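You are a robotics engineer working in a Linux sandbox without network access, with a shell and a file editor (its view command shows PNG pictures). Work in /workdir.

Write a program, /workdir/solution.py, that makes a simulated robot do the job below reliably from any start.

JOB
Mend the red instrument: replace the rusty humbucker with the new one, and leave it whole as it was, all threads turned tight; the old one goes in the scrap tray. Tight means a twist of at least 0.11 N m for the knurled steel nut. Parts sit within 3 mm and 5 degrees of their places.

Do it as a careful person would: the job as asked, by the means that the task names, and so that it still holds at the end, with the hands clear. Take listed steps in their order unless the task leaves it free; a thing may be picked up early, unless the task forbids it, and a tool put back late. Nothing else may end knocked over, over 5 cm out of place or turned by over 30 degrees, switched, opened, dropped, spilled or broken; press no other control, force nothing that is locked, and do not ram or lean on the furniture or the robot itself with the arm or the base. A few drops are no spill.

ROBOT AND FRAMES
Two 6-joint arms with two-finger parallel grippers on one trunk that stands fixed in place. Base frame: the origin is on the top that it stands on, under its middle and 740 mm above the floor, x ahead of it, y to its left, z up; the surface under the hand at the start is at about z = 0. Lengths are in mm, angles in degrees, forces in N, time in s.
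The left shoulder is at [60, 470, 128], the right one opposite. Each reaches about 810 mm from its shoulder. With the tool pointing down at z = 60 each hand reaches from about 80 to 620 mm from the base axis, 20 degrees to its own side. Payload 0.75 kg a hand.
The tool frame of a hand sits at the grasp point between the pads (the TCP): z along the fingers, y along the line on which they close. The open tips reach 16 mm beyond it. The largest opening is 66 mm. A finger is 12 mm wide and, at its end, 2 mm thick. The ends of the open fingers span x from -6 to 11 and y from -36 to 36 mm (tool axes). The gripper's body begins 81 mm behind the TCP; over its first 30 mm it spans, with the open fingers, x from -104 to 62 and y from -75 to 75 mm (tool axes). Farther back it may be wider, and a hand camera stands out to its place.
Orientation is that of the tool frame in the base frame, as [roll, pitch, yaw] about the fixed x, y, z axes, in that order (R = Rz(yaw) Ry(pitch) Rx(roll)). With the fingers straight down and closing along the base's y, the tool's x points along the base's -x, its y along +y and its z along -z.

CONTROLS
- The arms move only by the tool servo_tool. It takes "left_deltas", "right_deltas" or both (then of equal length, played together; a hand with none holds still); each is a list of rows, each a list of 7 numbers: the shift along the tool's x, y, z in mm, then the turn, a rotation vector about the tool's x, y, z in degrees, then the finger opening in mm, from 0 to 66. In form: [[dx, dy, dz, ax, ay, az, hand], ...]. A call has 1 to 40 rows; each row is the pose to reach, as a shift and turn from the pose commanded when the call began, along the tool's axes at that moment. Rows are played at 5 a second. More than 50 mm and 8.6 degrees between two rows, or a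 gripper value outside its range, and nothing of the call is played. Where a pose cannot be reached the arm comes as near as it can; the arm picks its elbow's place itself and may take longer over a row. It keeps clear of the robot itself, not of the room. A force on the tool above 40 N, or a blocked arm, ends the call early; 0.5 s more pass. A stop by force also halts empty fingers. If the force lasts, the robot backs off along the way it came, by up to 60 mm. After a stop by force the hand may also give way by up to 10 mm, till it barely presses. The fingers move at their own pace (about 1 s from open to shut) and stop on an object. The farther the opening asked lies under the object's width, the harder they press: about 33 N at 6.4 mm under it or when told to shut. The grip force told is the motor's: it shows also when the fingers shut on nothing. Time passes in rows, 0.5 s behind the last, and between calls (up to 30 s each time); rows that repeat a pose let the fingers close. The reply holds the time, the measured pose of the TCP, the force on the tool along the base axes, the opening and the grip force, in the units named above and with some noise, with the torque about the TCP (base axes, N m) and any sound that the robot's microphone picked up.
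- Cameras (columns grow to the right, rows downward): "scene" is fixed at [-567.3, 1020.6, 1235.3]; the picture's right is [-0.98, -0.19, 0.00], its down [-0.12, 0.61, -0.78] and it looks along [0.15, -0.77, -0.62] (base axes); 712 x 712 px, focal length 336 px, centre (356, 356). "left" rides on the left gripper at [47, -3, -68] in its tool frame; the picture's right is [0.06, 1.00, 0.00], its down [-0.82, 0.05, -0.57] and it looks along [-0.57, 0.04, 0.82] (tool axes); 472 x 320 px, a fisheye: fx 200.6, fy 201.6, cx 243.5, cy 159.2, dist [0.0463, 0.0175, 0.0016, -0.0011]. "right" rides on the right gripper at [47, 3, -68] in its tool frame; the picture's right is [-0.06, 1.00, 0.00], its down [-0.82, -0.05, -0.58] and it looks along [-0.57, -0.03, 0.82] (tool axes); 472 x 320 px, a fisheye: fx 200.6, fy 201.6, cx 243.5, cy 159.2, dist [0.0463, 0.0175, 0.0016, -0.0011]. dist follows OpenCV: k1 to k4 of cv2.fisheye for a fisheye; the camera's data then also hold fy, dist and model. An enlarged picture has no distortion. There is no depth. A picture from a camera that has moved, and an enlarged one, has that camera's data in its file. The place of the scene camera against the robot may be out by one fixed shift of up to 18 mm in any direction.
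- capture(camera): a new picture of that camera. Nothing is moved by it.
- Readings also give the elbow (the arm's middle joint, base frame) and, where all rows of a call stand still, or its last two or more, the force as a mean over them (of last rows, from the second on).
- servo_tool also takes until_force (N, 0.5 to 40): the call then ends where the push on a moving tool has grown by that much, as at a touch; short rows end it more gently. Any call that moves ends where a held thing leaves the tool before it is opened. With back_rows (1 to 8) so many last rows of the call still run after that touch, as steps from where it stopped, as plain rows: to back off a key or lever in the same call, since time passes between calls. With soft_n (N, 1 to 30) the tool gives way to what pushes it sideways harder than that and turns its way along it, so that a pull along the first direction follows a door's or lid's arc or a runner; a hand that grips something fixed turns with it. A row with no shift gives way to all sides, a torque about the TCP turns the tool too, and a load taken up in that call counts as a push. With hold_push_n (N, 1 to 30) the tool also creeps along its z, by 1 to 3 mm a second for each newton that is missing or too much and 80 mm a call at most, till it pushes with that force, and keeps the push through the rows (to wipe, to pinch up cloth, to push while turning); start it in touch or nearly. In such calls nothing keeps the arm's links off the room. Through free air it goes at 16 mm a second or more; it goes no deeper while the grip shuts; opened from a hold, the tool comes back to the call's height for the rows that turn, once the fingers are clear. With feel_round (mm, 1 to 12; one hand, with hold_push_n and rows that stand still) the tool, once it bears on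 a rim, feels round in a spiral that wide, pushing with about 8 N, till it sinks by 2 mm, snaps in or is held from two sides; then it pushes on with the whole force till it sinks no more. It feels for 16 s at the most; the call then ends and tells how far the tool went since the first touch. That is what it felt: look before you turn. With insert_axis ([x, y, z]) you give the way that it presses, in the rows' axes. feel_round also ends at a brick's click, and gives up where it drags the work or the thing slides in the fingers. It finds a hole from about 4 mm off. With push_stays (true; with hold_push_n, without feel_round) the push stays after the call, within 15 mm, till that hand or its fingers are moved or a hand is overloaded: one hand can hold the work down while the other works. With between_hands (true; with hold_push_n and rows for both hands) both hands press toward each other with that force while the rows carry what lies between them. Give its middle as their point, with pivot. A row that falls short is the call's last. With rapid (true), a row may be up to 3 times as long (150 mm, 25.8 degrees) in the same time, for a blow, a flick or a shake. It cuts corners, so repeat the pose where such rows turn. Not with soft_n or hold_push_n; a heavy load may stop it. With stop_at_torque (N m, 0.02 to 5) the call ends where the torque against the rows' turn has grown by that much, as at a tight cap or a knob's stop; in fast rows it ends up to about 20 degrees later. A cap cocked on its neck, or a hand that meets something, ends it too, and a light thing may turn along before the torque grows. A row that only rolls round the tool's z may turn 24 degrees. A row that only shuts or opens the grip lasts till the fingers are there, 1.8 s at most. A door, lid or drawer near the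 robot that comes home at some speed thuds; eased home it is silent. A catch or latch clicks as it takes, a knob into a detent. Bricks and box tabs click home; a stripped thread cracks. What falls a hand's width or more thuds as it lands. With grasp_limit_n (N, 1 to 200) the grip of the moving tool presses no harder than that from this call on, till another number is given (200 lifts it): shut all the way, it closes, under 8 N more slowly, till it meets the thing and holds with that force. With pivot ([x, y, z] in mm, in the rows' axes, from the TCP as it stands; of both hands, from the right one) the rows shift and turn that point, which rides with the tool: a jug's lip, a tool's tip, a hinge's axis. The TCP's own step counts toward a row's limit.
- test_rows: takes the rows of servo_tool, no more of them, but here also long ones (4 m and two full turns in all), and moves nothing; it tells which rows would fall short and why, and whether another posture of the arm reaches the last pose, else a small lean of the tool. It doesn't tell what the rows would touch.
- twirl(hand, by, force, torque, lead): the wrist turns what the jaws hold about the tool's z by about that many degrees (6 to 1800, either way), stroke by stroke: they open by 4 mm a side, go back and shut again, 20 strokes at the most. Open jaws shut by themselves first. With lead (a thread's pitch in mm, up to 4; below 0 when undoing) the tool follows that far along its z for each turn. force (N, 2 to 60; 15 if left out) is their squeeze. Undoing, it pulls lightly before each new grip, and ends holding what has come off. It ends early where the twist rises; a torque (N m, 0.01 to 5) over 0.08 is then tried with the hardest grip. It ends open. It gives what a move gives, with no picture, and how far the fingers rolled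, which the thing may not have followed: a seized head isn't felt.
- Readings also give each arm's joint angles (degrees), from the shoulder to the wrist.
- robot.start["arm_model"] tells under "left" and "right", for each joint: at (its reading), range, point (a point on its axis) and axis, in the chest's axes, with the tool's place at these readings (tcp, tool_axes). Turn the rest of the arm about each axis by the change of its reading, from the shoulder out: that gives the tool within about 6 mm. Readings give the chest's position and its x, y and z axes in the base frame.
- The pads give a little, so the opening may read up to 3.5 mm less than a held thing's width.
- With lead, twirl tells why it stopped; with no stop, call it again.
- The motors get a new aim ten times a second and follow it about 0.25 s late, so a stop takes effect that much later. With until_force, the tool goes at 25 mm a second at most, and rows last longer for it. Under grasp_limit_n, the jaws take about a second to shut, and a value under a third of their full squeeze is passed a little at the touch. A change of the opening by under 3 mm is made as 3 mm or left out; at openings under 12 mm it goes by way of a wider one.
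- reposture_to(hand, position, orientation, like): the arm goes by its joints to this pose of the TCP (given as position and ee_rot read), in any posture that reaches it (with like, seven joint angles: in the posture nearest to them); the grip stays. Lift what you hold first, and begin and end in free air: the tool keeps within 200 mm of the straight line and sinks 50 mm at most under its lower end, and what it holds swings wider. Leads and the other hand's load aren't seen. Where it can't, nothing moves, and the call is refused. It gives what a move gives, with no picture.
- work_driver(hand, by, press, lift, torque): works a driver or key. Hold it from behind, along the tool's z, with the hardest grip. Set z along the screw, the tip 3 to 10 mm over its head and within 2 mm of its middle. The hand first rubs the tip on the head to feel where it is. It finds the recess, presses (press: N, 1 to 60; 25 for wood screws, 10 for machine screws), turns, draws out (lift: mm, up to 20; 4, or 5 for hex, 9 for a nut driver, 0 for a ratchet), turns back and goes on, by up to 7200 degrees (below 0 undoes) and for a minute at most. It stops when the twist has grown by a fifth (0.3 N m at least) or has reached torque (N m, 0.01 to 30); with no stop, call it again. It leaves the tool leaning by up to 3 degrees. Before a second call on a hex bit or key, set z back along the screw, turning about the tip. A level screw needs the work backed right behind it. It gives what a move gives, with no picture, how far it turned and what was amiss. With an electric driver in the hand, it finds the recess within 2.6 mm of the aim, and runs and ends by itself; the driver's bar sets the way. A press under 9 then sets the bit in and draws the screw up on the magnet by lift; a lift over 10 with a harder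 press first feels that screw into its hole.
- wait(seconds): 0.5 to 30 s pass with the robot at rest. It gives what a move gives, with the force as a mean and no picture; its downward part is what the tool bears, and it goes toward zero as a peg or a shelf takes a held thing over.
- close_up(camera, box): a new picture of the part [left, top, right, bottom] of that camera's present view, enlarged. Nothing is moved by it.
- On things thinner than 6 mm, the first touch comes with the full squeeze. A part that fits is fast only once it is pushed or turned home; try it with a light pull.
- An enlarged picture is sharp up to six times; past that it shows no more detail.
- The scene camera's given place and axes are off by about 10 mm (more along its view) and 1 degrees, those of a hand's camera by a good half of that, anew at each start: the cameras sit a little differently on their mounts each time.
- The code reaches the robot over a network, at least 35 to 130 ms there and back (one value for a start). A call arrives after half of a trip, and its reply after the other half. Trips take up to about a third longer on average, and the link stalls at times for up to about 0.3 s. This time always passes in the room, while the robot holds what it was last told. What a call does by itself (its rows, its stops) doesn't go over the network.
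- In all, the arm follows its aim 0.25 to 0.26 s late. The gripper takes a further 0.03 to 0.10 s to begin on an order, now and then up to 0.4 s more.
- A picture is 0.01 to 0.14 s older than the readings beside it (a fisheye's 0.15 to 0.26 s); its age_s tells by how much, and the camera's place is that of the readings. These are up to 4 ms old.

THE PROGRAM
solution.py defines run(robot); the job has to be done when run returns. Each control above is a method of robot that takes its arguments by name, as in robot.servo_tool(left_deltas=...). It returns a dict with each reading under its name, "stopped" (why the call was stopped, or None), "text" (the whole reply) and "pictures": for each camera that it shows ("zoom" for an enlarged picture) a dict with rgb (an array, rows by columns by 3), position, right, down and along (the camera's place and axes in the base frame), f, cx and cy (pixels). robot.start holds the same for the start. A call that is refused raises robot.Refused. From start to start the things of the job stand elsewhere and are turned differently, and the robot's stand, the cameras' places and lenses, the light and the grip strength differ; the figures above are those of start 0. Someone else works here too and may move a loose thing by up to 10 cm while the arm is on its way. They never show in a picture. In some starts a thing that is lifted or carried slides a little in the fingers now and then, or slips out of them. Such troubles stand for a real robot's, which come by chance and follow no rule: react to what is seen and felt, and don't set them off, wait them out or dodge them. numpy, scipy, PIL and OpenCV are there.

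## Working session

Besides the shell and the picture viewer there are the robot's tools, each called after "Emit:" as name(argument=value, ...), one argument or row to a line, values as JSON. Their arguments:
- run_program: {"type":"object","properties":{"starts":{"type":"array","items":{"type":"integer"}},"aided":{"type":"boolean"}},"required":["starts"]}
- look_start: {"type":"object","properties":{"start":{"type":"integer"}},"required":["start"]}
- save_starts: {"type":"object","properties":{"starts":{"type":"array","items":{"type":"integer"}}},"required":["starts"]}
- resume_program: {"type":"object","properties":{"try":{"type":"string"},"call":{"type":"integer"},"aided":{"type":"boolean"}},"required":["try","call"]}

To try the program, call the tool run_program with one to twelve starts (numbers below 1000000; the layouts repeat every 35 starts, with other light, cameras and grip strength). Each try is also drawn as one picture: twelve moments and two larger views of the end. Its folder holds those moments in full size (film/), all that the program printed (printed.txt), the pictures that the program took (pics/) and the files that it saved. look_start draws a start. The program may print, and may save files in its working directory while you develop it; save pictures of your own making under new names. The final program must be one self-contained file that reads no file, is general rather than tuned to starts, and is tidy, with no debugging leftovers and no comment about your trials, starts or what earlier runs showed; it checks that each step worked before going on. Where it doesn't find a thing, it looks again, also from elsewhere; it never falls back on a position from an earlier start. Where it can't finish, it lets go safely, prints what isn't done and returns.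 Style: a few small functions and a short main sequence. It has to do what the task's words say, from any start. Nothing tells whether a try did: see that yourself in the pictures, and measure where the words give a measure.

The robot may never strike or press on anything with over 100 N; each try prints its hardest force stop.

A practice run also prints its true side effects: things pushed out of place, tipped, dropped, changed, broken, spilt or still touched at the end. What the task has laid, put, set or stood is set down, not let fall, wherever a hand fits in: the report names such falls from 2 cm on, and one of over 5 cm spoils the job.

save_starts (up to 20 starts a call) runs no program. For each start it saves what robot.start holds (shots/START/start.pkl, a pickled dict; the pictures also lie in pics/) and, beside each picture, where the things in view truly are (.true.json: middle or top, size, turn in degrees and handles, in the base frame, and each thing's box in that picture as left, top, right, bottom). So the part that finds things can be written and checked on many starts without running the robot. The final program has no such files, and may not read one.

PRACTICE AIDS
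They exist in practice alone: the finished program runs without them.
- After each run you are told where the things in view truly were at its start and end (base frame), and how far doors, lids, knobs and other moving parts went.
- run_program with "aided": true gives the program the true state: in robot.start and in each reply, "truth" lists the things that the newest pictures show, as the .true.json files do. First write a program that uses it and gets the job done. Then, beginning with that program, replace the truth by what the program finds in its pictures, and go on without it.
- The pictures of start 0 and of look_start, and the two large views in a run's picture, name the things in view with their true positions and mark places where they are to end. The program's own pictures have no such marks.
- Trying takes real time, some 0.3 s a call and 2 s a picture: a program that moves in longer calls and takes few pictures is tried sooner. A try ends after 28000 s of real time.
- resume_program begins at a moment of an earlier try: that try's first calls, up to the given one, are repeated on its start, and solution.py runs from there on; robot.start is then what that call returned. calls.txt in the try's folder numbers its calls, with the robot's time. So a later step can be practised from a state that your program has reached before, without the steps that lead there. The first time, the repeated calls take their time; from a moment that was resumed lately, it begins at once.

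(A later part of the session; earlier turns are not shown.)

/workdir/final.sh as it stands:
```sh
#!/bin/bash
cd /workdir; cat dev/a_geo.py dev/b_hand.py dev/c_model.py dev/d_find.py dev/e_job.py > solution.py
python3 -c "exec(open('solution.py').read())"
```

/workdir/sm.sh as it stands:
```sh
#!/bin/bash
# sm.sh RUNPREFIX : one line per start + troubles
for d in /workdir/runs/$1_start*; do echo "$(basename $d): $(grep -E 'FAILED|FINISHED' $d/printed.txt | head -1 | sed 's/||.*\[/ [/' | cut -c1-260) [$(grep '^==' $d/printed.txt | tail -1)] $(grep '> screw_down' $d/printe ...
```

Emit:
run_program(
  starts=[273,274,275,276,277,278,279,280,281,282,283,284],
  aided=true,
)

```text
start 273: the program ran to its end; ended at 1577 s after 1357 calls; force stops 0; side effects: none; picture: runs/101_start273/film.png
truly, at the start (base frame, mm): new humbucker middle [94.0, -134.0, 14.0], turned 3.0 degrees; scratch plate middle [349.0, 17.0, 58.0], turned -90.0 degrees; knurled steel nut middle [277.0, 65.0, 56.0], turned -90.0 degrees; knurled steel nut middle [270.0, 15.0, 56.0], turned -90.0 degrees; knurled steel nut middle [266.0, -33.0, 56.0], turned -90.0 degrees; dome knob middle [277.0, 65.0, 71.0], turned -90.0 degrees; dome knob middle [270.0, 15.0, 71.0], turned -90.0 degrees; rusty humbucker middle [366.0, -13.0, 50.0], turned -90.0 degrees; scrap tray top [297.0, -423.0, 4.0], turned -90.0 degrees; bass neck middle [415.0, 566.0, 13.0], turned -90.0 degrees; scrap tray middle [297.0, -423.0, 15.0], turned -90.0 degrees; bass tuner middle [204.0, 440.0, 28.0], turned -88.0 degrees; bass tuner middle [201.0, 555.0, 28.0], turned -94.0 degrees; bass tuner middle [202.0, 325.0, 28.0], turned -92.0 degrees; bass tuner middle [204.0, 670.0, 28.0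], turned -87.0 degrees; leaflet middle [605.0, 757.0, 133.0], turned -90.0 degrees
truly, at the end (base frame, mm): new humbucker middle [366.0, -13.0, 50.0], turned 90.0 degrees; scratch plate middle [350.0, 16.0, 58.0], turned -90.0 degrees; knurled steel nut middle [277.0, 65.0, 56.0], turned -89.0 degrees; knurled steel nut middle [270.0, 15.0, 56.0], turned -92.0 degrees; knurled steel nut middle [266.0, -33.0, 56.0], turned -90.0 degrees; dome knob middle [277.0, 65.0, 71.0], turned -86.0 degrees; dome knob middle [270.0, 15.0, 71.0], turned -84.0 degrees; rusty humbucker middle [284.0, -428.0, 18.0], turned 179.0 degrees; scrap tray top [297.0, -423.0, 4.0], turned -90.0 degrees; bass tuner middle [202.0, 325.0, 28.0], turned -92.0 degrees; scrap tray middle [297.0, -423.0, 15.0], turned -90.0 degrees; bass tuner middle [204.0, 440.0, 28.0], turned -88.0 degrees; bass neck middle [415.0, 566.0, 13.0], turned -90.0 degrees; bass tuner middle [201.0, 555.0, 28.0], turned -94.0 degrees; leaflet middle [627.0, -78.0, 133.0], turned -91.0 degrees; folded teal t-shirt middle [324.0, -648.0, 31.0], turned -89.0 degrees

start 274: the program ran to its end; ended at 1429 s after 1206 calls; force stops 0; side effects: none; picture: runs/101_start274/film.png
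truly, at the start (base frame, mm): new humbucker middle [157.0, -212.0, 14.0], turned -102.0 degrees; scratch plate middle [349.0, 17.0, 58.0], turned -90.0 degrees; knurled steel nut middle [277.0, 65.0, 56.0], turned -90.0 degrees; knurled steel nut middle [270.0, 15.0, 56.0], turned -90.0 degrees; knurled steel nut middle [266.0, -33.0, 56.0], turned -90.0 degrees; dome knob middle [277.0, 65.0, 71.0], turned -90.0 degrees; dome knob middle [270.0, 15.0, 71.0], turned -90.0 degrees; rusty humbucker middle [366.0, -13.0, 50.0], turned -90.0 degrees; scrap tray top [371.0, -356.0, 4.0], turned -75.0 degrees; scrap tray middle [371.0, -356.0, 15.0], turned -75.0 degrees; leaflet middle [611.0, -205.0, 133.0], turned -86.0 degrees; bass tuner middle [202.0, 325.0, 28.0], turned -92.0 degrees; folded teal t-shirt middle [324.0, -648.0, 31.0], turned -89.0 degrees; folded teal t-shirt middle [327.0, -644.0, 10.0], turned -91.0 degrees
truly, at the end (base frame, mm): new humbucker middle [366.0, -13.0, 50.0], turned -90.0 degrees; scratch plate middle [350.0, 16.0, 58.0], turned -90.0 degrees; knurled steel nut middle [277.0, 65.0, 56.0], turned -109.0 degrees; knurled steel nut middle [270.0, 15.0, 56.0], turned -143.0 degrees; knurled steel nut middle [266.0, -33.0, 56.0], turned -93.0 degrees; dome knob middle [277.0, 65.0, 71.0], turned -91.0 degrees; dome knob middle [270.0, 15.0, 71.0], turned -90.0 degrees; rusty humbucker middle [357.0, -363.0, 18.0], turned -166.0 degrees; scrap tray top [371.0, -356.0, 4.0], turned -75.0 degrees; scrap tray middle [371.0, -356.0, 15.0], turned -75.0 degrees; bass tuner middle [202.0, 325.0, 28.0], turned -92.0 degrees; bass tuner middle [204.0, 440.0, 28.0], turned -88.0 degrees; leaflet middle [611.0, -205.0, 133.0], turned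 -86.0 degrees; bass neck middle [415.0, 566.0, 13.0], turned -90.0 degrees; bass tuner middle [201.0, 555.0, 28.0], turned -94.0 degrees; folded teal t-shirt middle [324.0, -648.0, 31.0], turned -89.0 degrees

start 275: the program ran to its end; ended at 1472 s after 1209 calls; force stops 0; side effects: none; picture: runs/101_start275/film.png
truly, at the start (base frame, mm): new humbucker middle [202.0, -308.0, 14.0], turned 12.0 degrees; scratch plate middle [349.0, 17.0, 58.0], turned -90.0 degrees; knurled steel nut middle [277.0, 65.0, 56.0], turned -90.0 degrees; knurled steel nut middle [270.0, 15.0, 56.0], turned -90.0 degrees; knurled steel nut middle [266.0, -33.0, 56.0], turned -90.0 degrees; dome knob middle [277.0, 65.0, 71.0], turned -90.0 degrees; dome knob middle [270.0, 15.0, 71.0], turned -90.0 degrees; rusty humbucker middle [366.0, -13.0, 50.0], turned -90.0 degrees; scrap tray top [408.0, -399.0, 4.0], turned -91.0 degrees; scrap tray middle [408.0, -399.0, 15.0], turned -91.0 degrees; folded teal t-shirt middle [324.0, -648.0, 31.0], turned -89.0 degrees; folded teal t-shirt middle [327.0, -644.0, 10.0], turned -91.0 degrees; leaflet middle [601.0, -167.0, 133.0], turned -88.0 degrees; bass tuner middle [202.0, 325.0, 28.0], turned -92.0 degrees
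truly, at the end (base frame, mm): new humbucker middle [366.0, -13.0, 50.0], turned 90.0 degrees; scratch plate middle [350.0, 16.0, 58.0], turned -90.0 degrees; knurled steel nut middle [277.0, 65.0, 56.0], turned -109.0 degrees; knurled steel nut middle [270.0, 15.0, 56.0], turned -121.0 degrees; knurled steel nut middle [266.0, -33.0, 56.0], turned -92.0 degrees; dome knob middle [277.0, 65.0, 71.0], turned -92.0 degrees; dome knob middle [270.0, 15.0, 71.0], turned -93.0 degrees; rusty humbucker middle [398.0, -402.0, 18.0], turned 179.0 degrees; scrap tray top [408.0, -399.0, 4.0], turned -91.0 degrees; bass tuner middle [202.0, 325.0, 28.0], turned -92.0 degrees; scrap tray middle [408.0, -399.0, 15.0], turned -91.0 degrees; bass tuner middle [204.0, 440.0, 28.0], turned -88.0 degrees; leaflet middle [601.0, -167.0, 133.0], turned -88.0 degrees; bass neck middle [415.0, 566.0, 13.0], turned -90.0 degrees; bass tuner middle [201.0, 555.0, 28.0], turned -94.0 degrees; folded teal t-shirt middle [324.0, -648.0, 31.0], turned -89.0 degrees

start 276: the program ran to its end; ended at 1526 s after 1221 calls; force stops 0; side effects: none; picture: runs/101_start276/film.png
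truly, at the start (base frame, mm): new humbucker middle [137.0, -188.0, 14.0], turned 26.0 degrees; scratch plate middle [349.0, -33.0, 58.0], turned -90.0 degrees; knurled steel nut middle [277.0, 15.0, 56.0], turned -90.0 degrees; knurled steel nut middle [270.0, -35.0, 56.0], turned -90.0 degrees; knurled steel nut middle [266.0, -83.0, 56.0], turned -90.0 degrees; dome knob middle [277.0, 15.0, 71.0], turned -90.0 degrees; dome knob middle [270.0, -35.0, 71.0], turned -90.0 degrees; rusty humbucker middle [366.0, -63.0, 50.0], turned -90.0 degrees; scrap tray top [287.0, -438.0, 4.0], turned 53.0 degrees; bass neck middle [415.0, 516.0, 13.0], turned -90.0 degrees; scrap tray middle [287.0, -438.0, 15.0], turned 53.0 degrees; bass tuner middle [201.0, 505.0, 28.0], turned -94.0 degrees; bass tuner middle [204.0, 390.0, 28.0], turned -88.0 degrees; bass tuner middle [204.0, 620.0, 28.0], turned -87.0 degrees; leaflet middle [605.0, 707.0, 133.0], turned -90.0 degrees; bass tuner middle [202.0, 275.0, 28.0], turned -92.0 degrees
truly, at the end (base frame, mm): new humbucker middle [367.0, -63.0, 50.0], turned 90.0 degrees; scratch plate middle [349.0, -33.0, 58.0], turned -90.0 degrees; knurled steel nut middle [277.0, 15.0, 56.0], turned -95.0 degrees; knurled steel nut middle [270.0, -35.0, 56.0], turned -169.0 degrees; knurled steel nut middle [266.0, -83.0, 56.0], turned 123.0 degrees; dome knob middle [277.0, 15.0, 71.0], turned -93.0 degrees; dome knob middle [270.0, -35.0, 71.0], turned -92.0 degrees; rusty humbucker middle [281.0, -429.0, 18.0], turned 144.0 degrees; scrap tray top [287.0, -438.0, 4.0], turned 53.0 degrees; bass tuner middle [202.0, 275.0, 28.0], turned -92.0 degrees; scrap tray middle [287.0, -438.0, 15.0], turned 53.0 degrees; bass tuner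 middle [204.0, 390.0, 28.0], turned -88.0 degrees; bass neck middle [415.0, 516.0, 13.0], turned -90.0 degrees; bass tuner middle [201.0, 505.0, 28.0], turned -94.0 degrees; leaflet middle [608.0, -117.0, 133.0], turned -85.0 degrees; bass tuner middle [204.0, 620.0, 28.0], turned -87.0 degrees

start 277: the program ran to its end; ended at 1482 s after 1178 calls; force stops 0; side effects: none; picture: runs/101_start277/film.png
truly, at the start (base frame, mm): new humbucker middle [168.0, -298.0, 14.0], turned -105.0 degrees; scratch plate middle [349.0, 17.0, 58.0], turned -90.0 degrees; knurled steel nut middle [277.0, 65.0, 56.0], turned -90.0 degrees; knurled steel nut middle [266.0, -33.0, 56.0], turned -90.0 degrees; dome knob middle [277.0, 65.0, 71.0], turned -90.0 degrees; dome knob middle [270.0, 15.0, 71.0], turned -90.0 degrees; rusty humbucker middle [366.0, -13.0, 50.0], turned -90.0 degrees; scrap tray top [412.0, -388.0, 4.0], turned -86.0 degrees; leaflet middle [597.0, -81.0, 133.0], turned -89.0 degrees; scrap tray middle [412.0, -388.0, 15.0], turned -86.0 degrees; bass tuner middle [202.0, 325.0, 28.0], turned -92.0 degrees
truly, at the end (base frame, mm): new humbucker middle [366.0, -13.0, 50.0], turned -90.0 degrees; scratch plate middle [350.0, 16.0, 58.0], turned -90.0 degrees; knurled steel nut middle [277.0, 65.0, 56.0], turned -92.0 degrees; knurled steel nut middle [270.0, 15.0, 56.0], turned -153.0 degrees; knurled steel nut middle [266.0, -33.0, 56.0], turned -94.0 degrees; dome knob middle [277.0, 65.0, 71.0], turned -91.0 degrees; dome knob middle [270.0, 15.0, 71.0], turned -91.0 degrees; rusty humbucker middle [405.0, -387.0, 18.0], turned -176.0 degrees; scrap tray top [412.0, -388.0, 4.0], turned -86.0 degrees; bass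 tuner middle [202.0, 325.0, 28.0], turned -92.0 degrees; scrap tray middle [412.0, -388.0, 15.0], turned -86.0 degrees; bass tuner middle [204.0, 440.0, 28.0], turned -88.0 degrees; bass neck middle [415.0, 566.0, 13.0], turned -90.0 degrees; leaflet middle [597.0, -81.0, 133.0], turned -89.0 degrees; bass tuner middle [201.0, 555.0, 28.0], turned -94.0 degrees; folded teal t-shirt middle [324.0, -648.0, 31.0], turned -89.0 degrees

start 278: the program ran to its end; ended at 1597 s after 1354 calls; force stops 0; side effects: none; picture: runs/101_start278/film.png
truly, at the start (base frame, mm): new humbucker middle [181.0, -46.0, 14.0], turned -38.0 degrees; scratch plate middle [349.0, 17.0, 58.0], turned -90.0 degrees; knurled steel nut middle [277.0, 65.0, 56.0], turned -90.0 degrees; knurled steel nut middle [270.0, 15.0, 56.0], turned -90.0 degrees; knurled steel nut middle [266.0, -33.0, 56.0], turned -90.0 degrees; dome knob middle [277.0, 65.0, 71.0], turned -90.0 degrees; dome knob middle [270.0, 15.0, 71.0], turned -90.0 degrees; rusty humbucker middle [366.0, -13.0, 50.0], turned -90.0 degrees; scrap tray top [275.0, -337.0, 4.0], turned -103.0 degrees; scrap tray middle [275.0, -337.0, 15.0], turned -103.0 degrees; leaflet middle [603.0, -131.0, 133.0], turned -89.0 degrees; bass tuner middle [202.0, 325.0, 28.0], turned -92.0 degrees
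truly, at the end (base frame, mm): new humbucker middle [366.0, -13.0, 50.0], turned -90.0 degrees; scratch plate middle [350.0, 16.0, 58.0], turned -90.0 degrees; knurled steel nut middle [277.0, 65.0, 56.0], turned -100.0 degrees; knurled steel nut middle [270.0, 15.0, 56.0], turned -97.0 degrees; knurled steel nut middle [266.0, -33.0, 56.0], turned -98.0 degrees; dome knob middle [277.0, 65.0, 71.0], turned -31.0 degrees; dome knob middle [270.0, 15.0, 71.0], turned -59.0 degrees; rusty humbucker middle [265.0, -338.0, 18.0], turned 165.0 degrees; scrap tray top [276.0, -337.0, 4.0], turned -103.0 degrees; scrap tray middle [276.0, -337.0, 15.0], turned -103.0 degrees; bass tuner middle [202.0, 325.0, 28.0], turned -92.0 degrees; bass tuner middle [204.0, 440.0, 28.0], turned -88.0 degrees; leaflet middle [603.0, -131.0, 133.0], turned -89.0 degrees; bass neck middle [415.0, 566.0, 13.0], turned -90.0 degrees; bass tuner middle [201.0, 555.0, 28.0], turned -94.0 degrees; folded teal t-shirt middle [324.0, -648.0, 31.0], turned -89.0 degrees

start 279: the program ran to its end; ended at 1473 s after 1217 calls; force stops 0; side effects: none; picture: runs/101_start279/film.png
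truly, at the start (base frame, mm): new humbucker middle [227.0, -301.0, 14.0], turned 134.0 degrees; scratch plate middle [349.0, 17.0, 58.0], turned -90.0 degrees; knurled steel nut middle [277.0, 65.0, 56.0], turned -90.0 degrees; knurled steel nut middle [270.0, 15.0, 56.0], turned -90.0 degrees; knurled steel nut middle [266.0, -33.0, 56.0], turned -90.0 degrees; dome knob middle [277.0, 65.0, 71.0], turned -90.0 degrees; dome knob middle [270.0, 15.0, 71.0], turned -90.0 degrees; rusty humbucker middle [366.0, -13.0, 50.0], turned -90.0 degrees; scrap tray top [410.0, -328.0, 4.0], turned -97.0 degrees; scrap tray middle [410.0, -328.0, 15.0], turned -97.0 degrees; leaflet middle [616.0, -139.0, 133.0], turned -87.0 degrees; bass tuner middle [202.0, 325.0, 28.0], turned -92.0 degrees
truly, at the end (base frame, mm): new humbucker middle [366.0, -13.0, 50.0], turned 90.0 degrees; scratch plate middle [349.0, 16.0, 58.0], turned -91.0 degrees; knurled steel nut middle [277.0, 65.0, 56.0], turned -140.0 degrees; knurled steel nut middle [270.0, 15.0, 56.0], turned -93.0 degrees; knurled steel nut middle [266.0, -33.0, 56.0], turned 170.0 degrees; dome knob middle [277.0, 65.0, 71.0], turned -87.0 degrees; dome knob middle [270.0, 15.0, 71.0], turned -93.0 degrees; rusty humbucker middle [396.0, -330.0, 18.0], turned 173.0 degrees; scrap tray top [410.0, -328.0, 4.0], turned -97.0 degrees; scrap tray middle [410.0, -328.0, 15.0], turned -97.0 degrees; bass tuner middle [202.0, 325.0, 28.0], turned -92.0 degrees; bass tuner middle [204.0, 440.0, 28.0], turned -88.0 degrees; leaflet middle [616.0, -139.0, 133.0], turned -87.0 degrees; bass neck middle [415.0, 566.0, 13.0], turned -90.0 degrees; bass tuner middle [201.0, 555.0, 28.0], turned -94.0 degrees; folded teal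 t-shirt middle [324.0, -648.0, 31.0], turned -89.0 degrees

start 280: the program ran to its end; ended at 1511 s after 1180 calls; force stops 0; side effects: none; picture: runs/101_start280/film.png
truly, at the start (base frame, mm): new humbucker middle [169.0, -265.0, 14.0], turned 145.0 degrees; scratch plate middle [349.0, 17.0, 58.0], turned -90.0 degrees; knurled steel nut middle [277.0, 65.0, 56.0], turned -90.0 degrees; knurled steel nut middle [270.0, 15.0, 56.0], turned -90.0 degrees; knurled steel nut middle [266.0, -33.0, 56.0], turned -90.0 degrees; dome knob middle [277.0, 65.0, 71.0], turned -90.0 degrees; dome knob middle [270.0, 15.0, 71.0], turned -90.0 degrees; rusty humbucker middle [366.0, -13.0, 50.0], turned -90.0 degrees; scrap tray top [319.0, -349.0, 4.0], turned -81.0 degrees; scrap tray middle [319.0, -349.0, 15.0], turned -81.0 degrees; leaflet middle [616.0, -102.0, 133.0], turned -93.0 degrees; bass tuner middle [202.0, 325.0, 28.0], turned -92.0 degrees; folded teal t-shirt middle [324.0, -648.0, 31.0], turned -89.0 degrees; folded teal t-shirt middle [327.0, -644.0, 10.0], turned -91.0 degrees
truly, at the end (base frame, mm): new humbucker middle [365.0, -13.0, 50.0], turned 90.0 degrees; scratch plate middle [350.0, 16.0, 58.0], turned -90.0 degrees; knurled steel nut middle [277.0, 65.0, 56.0], turned -107.0 degrees; knurled steel nut middle [270.0, 15.0, 56.0], turned -86.0 degrees; knurled steel nut middle [266.0, -33.0, 56.0], turned -69.0 degrees; dome knob middle [277.0, 65.0, 71.0], turned -93.0 degrees; dome knob middle [270.0, 15.0, 71.0], turned -88.0 degrees; rusty humbucker middle [310.0, -352.0, 18.0], turned -170.0 degrees; scrap tray top [319.0, -349.0, 4.0], turned -81.0 degrees; scrap tray middle [319.0, -349.0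, 15.0], turned -81.0 degrees; bass tuner middle [202.0, 325.0, 28.0], turned -92.0 degrees; bass tuner middle [204.0, 440.0, 28.0], turned -88.0 degrees; bass neck middle [415.0, 566.0, 13.0], turned -90.0 degrees; leaflet middle [616.0, -102.0, 133.0], turned -93.0 degrees; bass tuner middle [201.0, 555.0, 28.0], turned -94.0 degrees; folded teal t-shirt middle [324.0, -648.0, 31.0], turned -89.0 degrees

start 281: the program ran to its end; ended at 1519 s after 1251 calls; force stops 0; side effects: none; picture: runs/101_start281/film.png
truly, at the start (base frame, mm): new humbucker middle [253.0, -275.0, 14.0], turned 88.0 degrees; scratch plate middle [349.0, 17.0, 58.0], turned -90.0 degrees; knurled steel nut middle [277.0, 65.0, 56.0], turned -90.0 degrees; knurled steel nut middle [266.0, -33.0, 56.0], turned -90.0 degrees; dome knob middle [277.0, 65.0, 71.0], turned -90.0 degrees; dome knob middle [270.0, 15.0, 71.0], turned -90.0 degrees; rusty humbucker middle [366.0, -13.0, 50.0], turned -90.0 degrees; scrap tray top [519.0, -424.0, 4.0], turned -85.0 degrees; bass neck middle [415.0, 566.0, 13.0], turned -90.0 degrees; bass tuner middle [204.0, 440.0, 28.0], turned -88.0 degrees; bass tuner middle [201.0, 555.0, 28.0], turned -94.0 degrees; bass tuner middle [202.0, 325.0, 28.0], turned -92.0 degrees; bass tuner middle [204.0, 670.0, 28.0], turned -87.0 degrees; leaflet middle [623.0, -112.0, 133.0], turned -92.0 degrees; leaflet middle [605.0, 757.0, 133.0], turned -90.0 degrees; scrap tray middle [519.0, -424.0, 15.0], turned -85.0 degrees
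truly, at the end (base frame, mm): new humbucker middle [366.0, -13.0, 50.0], turned 90.0 degrees; scratch plate middle [350.0, 16.0, 58.0], turned -90.0 degrees; knurled steel nut middle [277.0, 65.0, 56.0], turned -92.0 degrees; knurled steel nut middle [270.0, 15.0, 56.0], turned -95.0 degrees; knurled steel nut middle [266.0, -33.0, 56.0], turned -102.0 degrees; dome knob middle [277.0, 65.0, 71.0], turned -70.0 degrees; dome knob middle [270.0, 15.0, 71.0], turned -96.0 degrees; rusty humbucker middle [511.0, -427.0, 18.0], turned -175.0 degrees; scrap tray top [519.0, -424.0, 4.0], turned -85.0 degrees; bass tuner middle [202.0, 325.0, 28.0], turned -92.0 degrees; bass tuner middle [204.0, 440.0, 28.0], turned -88.0 degrees; scrap tray middle [519.0, -424.0, 15.0], turned -85.0 degrees; bass neck middle [415.0, 566.0, 13.0], turned -90.0 degrees; bass tuner middle [201.0, 555.0, 28.0], turned -94.0 degrees; leaflet middle [623.0, -112.0, 133.0], turned -92.0 degrees; folded teal t-shirt middle [324.0, -648.0, 31.0], turned -89.0 degrees

start 282: the program ran to its end; ended at 1429 s after 1154 calls; force stops 0; side effects: none; picture: runs/101_start282/film.png
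truly, at the start (base frame, mm): new humbucker middle [267.0, -391.0, 14.0], turned -76.0 degrees; scratch plate middle [349.0, 17.0, 58.0], turned -90.0 degrees; knurled steel nut middle [277.0, 65.0, 56.0], turned -90.0 degrees; knurled steel nut middle [270.0, 15.0, 56.0], turned -90.0 degrees; knurled steel nut middle [266.0, -33.0, 56.0], turned -90.0 degrees; dome knob middle [277.0, 65.0, 71.0], turned -90.0 degrees; dome knob middle [270.0, 15.0, 71.0], turned -90.0 degrees; rusty humbucker middle [366.0, -13.0, 50.0], turned -90.0 degrees; scrap tray top [433.0, -359.0, 4.0], turned -101.0 degrees; scrap tray middle [433.0, -359.0, 15.0], turned -101.0 degrees; bass tuner middle [202.0, 325.0, 28.0], turned -92.0 degrees; leaflet middle [630.0, -209.0, 133.0], turned -90.0 degrees
truly, at the end (base frame, mm): new humbucker middle [366.0, -13.0, 50.0], turned -90.0 degrees; scratch plate middle [350.0, 16.0, 58.0], turned -90.0 degrees; knurled steel nut middle [277.0, 65.0, 56.0], turned -87.0 degrees; knurled steel nut middle [270.0, 15.0, 56.0], turned -120.0 degrees; knurled steel nut middle [266.0, -33.0, 56.0], turned -116.0 degrees; dome knob middle [277.0, 65.0, 71.0], turned -95.0 degrees; dome knob middle [270.0, 15.0, 71.0], turned -93.0 degrees; rusty humbucker middle [429.0, -353.0, 18.0], turned 170.0 degrees; scrap tray top [433.0, -359.0, 4.0], turned -101.0 degrees; bass tuner middle [202.0, 325.0, 28.0], turned -92.0 degrees; scrap tray middle [433.0, -359.0, 15.0], turned -101.0 degrees; bass tuner middle [204.0, 440.0, 28.0], turned -88.0 degrees; leaflet middle [630.0, -209.0, 133.0], turned -90.0 degrees; bass neck middle [415.0, 566.0, 13.0], turned -90.0 degrees; bass tuner middle [201.0, 555.0, 28.0], turned -94.0 degrees; folded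 teal t-shirt middle [324.0, -648.0, 31.0], turned -89.0 degrees

start 283: the program ran to its end; ended at 1501 s after 1245 calls; force stops 0; side effects: none; picture: runs/101_start283/film.png
truly, at the start (base frame, mm): new humbucker middle [237.0, -276.0, 14.0], turned 84.0 degrees; scratch plate middle [349.0, 17.0, 58.0], turned -90.0 degrees; knurled steel nut middle [277.0, 65.0, 56.0], turned -90.0 degrees; knurled steel nut middle [270.0, 15.0, 56.0], turned -90.0 degrees; knurled steel nut middle [266.0, -33.0, 56.0], turned -90.0 degrees; dome knob middle [277.0, 65.0, 71.0], turned -90.0 degrees; dome knob middle [270.0, 15.0, 71.0], turned -90.0 degrees; rusty humbucker middle [366.0, -13.0, 50.0], turned -90.0 degrees; scrap tray top [376.0, -360.0, 4.0], turned -89.0 degrees; scrap tray middle [376.0, -360.0, 15.0], turned -89.0 degrees; leaflet middle [620.0, -173.0, 133.0], turned -87.0 degrees; folded teal t-shirt middle [324.0, -648.0, 31.0], turned -89.0 degrees; bass tuner middle [202.0, 325.0, 28.0], turned -92.0 degrees; folded teal t-shirt middle [327.0, -644.0, 10.0], turned -91.0 degrees
truly, at the end (base frame, mm): new humbucker middle [366.0, -13.0, 50.0], turned 90.0 degrees; scratch plate middle [350.0, 16.0, 58.0], turned -90.0 degrees; knurled steel nut middle [277.0, 65.0, 56.0], turned -130.0 degrees; knurled steel nut middle [270.0, 15.0, 56.0], turned -102.0 degrees; knurled steel nut middle [266.0, -33.0, 56.0], turned -47.0 degrees; dome knob middle [277.0, 65.0, 71.0], turned -95.0 degrees; dome knob middle [270.0, 15.0, 71.0], turned -98.0 degrees; rusty humbucker middle [362.0, -361.0, 18.0], turned -180.0 degrees; scrap tray top [376.0, -360.0, 4.0], turned -89.0 degrees; scrap tray middle [376.0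, -360.0, 15.0], turned -89.0 degrees; bass tuner middle [202.0, 325.0, 28.0], turned -92.0 degrees; bass tuner middle [204.0, 440.0, 28.0], turned -88.0 degrees; leaflet middle [620.0, -173.0, 133.0], turned -87.0 degrees; bass neck middle [415.0, 566.0, 13.0], turned -90.0 degrees; bass tuner middle [201.0, 555.0, 28.0], turned -94.0 degrees; folded teal t-shirt middle [324.0, -648.0, 31.0], turned -89.0 degrees

start 284: the program ran to its end; ended at 1549 s after 1222 calls; force stops 0; side effects: none; picture: runs/101_start284/film.png
truly, at the start (base frame, mm): new humbucker middle [174.0, -270.0, 14.0], turned -154.0 degrees; scratch plate middle [349.0, 17.0, 58.0], turned -90.0 degrees; knurled steel nut middle [277.0, 65.0, 56.0], turned -90.0 degrees; knurled steel nut middle [266.0, -33.0, 56.0], turned -90.0 degrees; dome knob middle [277.0, 65.0, 71.0], turned -90.0 degrees; dome knob middle [270.0, 15.0, 71.0], turned -90.0 degrees; rusty humbucker middle [366.0, -13.0, 50.0], turned -90.0 degrees; scrap tray top [332.0, -386.0, 4.0], turned -172.0 degrees; leaflet middle [617.0, -41.0, 133.0], turned -93.0 degrees; scrap tray middle [332.0, -386.0, 15.0], turned -172.0 degrees; bass tuner middle [202.0, 325.0, 28.0], turned -92.0 degrees
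truly, at the end (base frame, mm): new humbucker middle [366.0, -13.0, 50.0], turned -90.0 degrees; scratch plate middle [350.0, 16.0, 58.0], turned -90.0 degrees; knurled steel nut middle [277.0, 65.0, 56.0], turned -108.0 degrees; knurled steel nut middle [270.0, 15.0, 56.0], turned -101.0 degrees; knurled steel nut middle [266.0, -33.0, 56.0], turned -96.0 degrees; dome knob middle [277.0, 65.0, 71.0], turned -31.0 degrees; dome knob middle [270.0, 15.0, 71.0], turned -93.0 degrees; rusty humbucker middle [318.0, -391.0, 18.0], turned -173.0 degrees; scrap tray top [332.0, -386.0, 4.0], turned -172.0 degrees; bass tuner middle [202.0, 325.0, 28.0], turned -92.0 degrees; scrap tray middle [332.0, -386.0, 15.0], turned -172.0 degrees; bass tuner middle [204.0, 440.0, 28.0], turned -88.0 degrees; bass neck middle [415.0, 566.0, 13.0], turned -90.0 degrees; bass tuner middle [201.0, 555.0, 28.0], turned -94.0 degrees; leaflet middle [617.0, -41.0, 133.0], turned -93.0 degrees; folded teal t-shirt middle [324.0, -648.0, 31.0], turned -89.0 degrees
```

```bash
cd /workdir && cp solution_099.py solution.py; ./sm.sh 101 | cut -c1-220
```

```text
101_start273: FINISHED [== clear call 1348] 0.185 0.185 0.185  2 snaps 
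101_start274: FINISHED [== clear call 1197] 0.190 0.190 0.190  2 snaps 
101_start275: FINISHED [== clear call 1200] 0.205 0.195 0.190  2 snaps 
 new  new humbucker is not where it was
 new found [ 255.6 -348.3 0.2 -262.1 0.5] mid [ 256. -348. 13.] true [([247, -356, 14], 6, 0, [0, 27])]
101_start276: FINISHED [== clear call 1212] 0.185 0.195 0.200  2 snaps 
101_start277: FINISHED [== clear call 1169] 0.185 0.195 0.195  2 snaps 
101_start278: FINISHED [== clear call 1345] 0.185 0.155 0.155  2 snaps 
101_start279: FINISHED [== clear call 1208] 0.185 0.190 0.195  2 snaps 
 nut2  nut has turned in the fingers
101_start280: FINISHED [== clear call 1171] 0.190 0.190 0.205  2 snaps 
101_start281: FINISHED [== clear call 1242] 0.190 0.210 0.190  2 snaps 
 knob0  knob is not where it was
 knob0 found [343.9 174.5 0.1 -3.5 0.4] mid [344. 175. 9.] true [([344, 167, 9], -73, 0, [0, 18])]
101_start282: FINISHED [== clear call 1145] 0.190 0.190 0.225  2 snaps 
101_start283: FINISHED [== clear call 1236] 0.190 0.195 0.200  2 snaps 
 pull1 found [273. 11.9 63.2 -1. 0.7] mid [273. 12. 72.] true [([270, 15, 72], -94, 0, [63, 81])]
101_start284: FINISHED [== clear call 1213] 0.190 0.185 0.190  2 snaps 
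 knob0  fingers missed the knob
 knob0 found [296.4 159.6 2. 0.6 0.4] mid [296. 160. 11.] true [([295, 158, 9], -87, 0, [0, 18])]
```

```bash
cd /workdir; ./final.sh && cmp solution.py solution_099.py && echo same; grep -n -i -E "debug|trial|start [0-9]|pickle|open\(|truth|TODO" solution.py
```

```text
same
```

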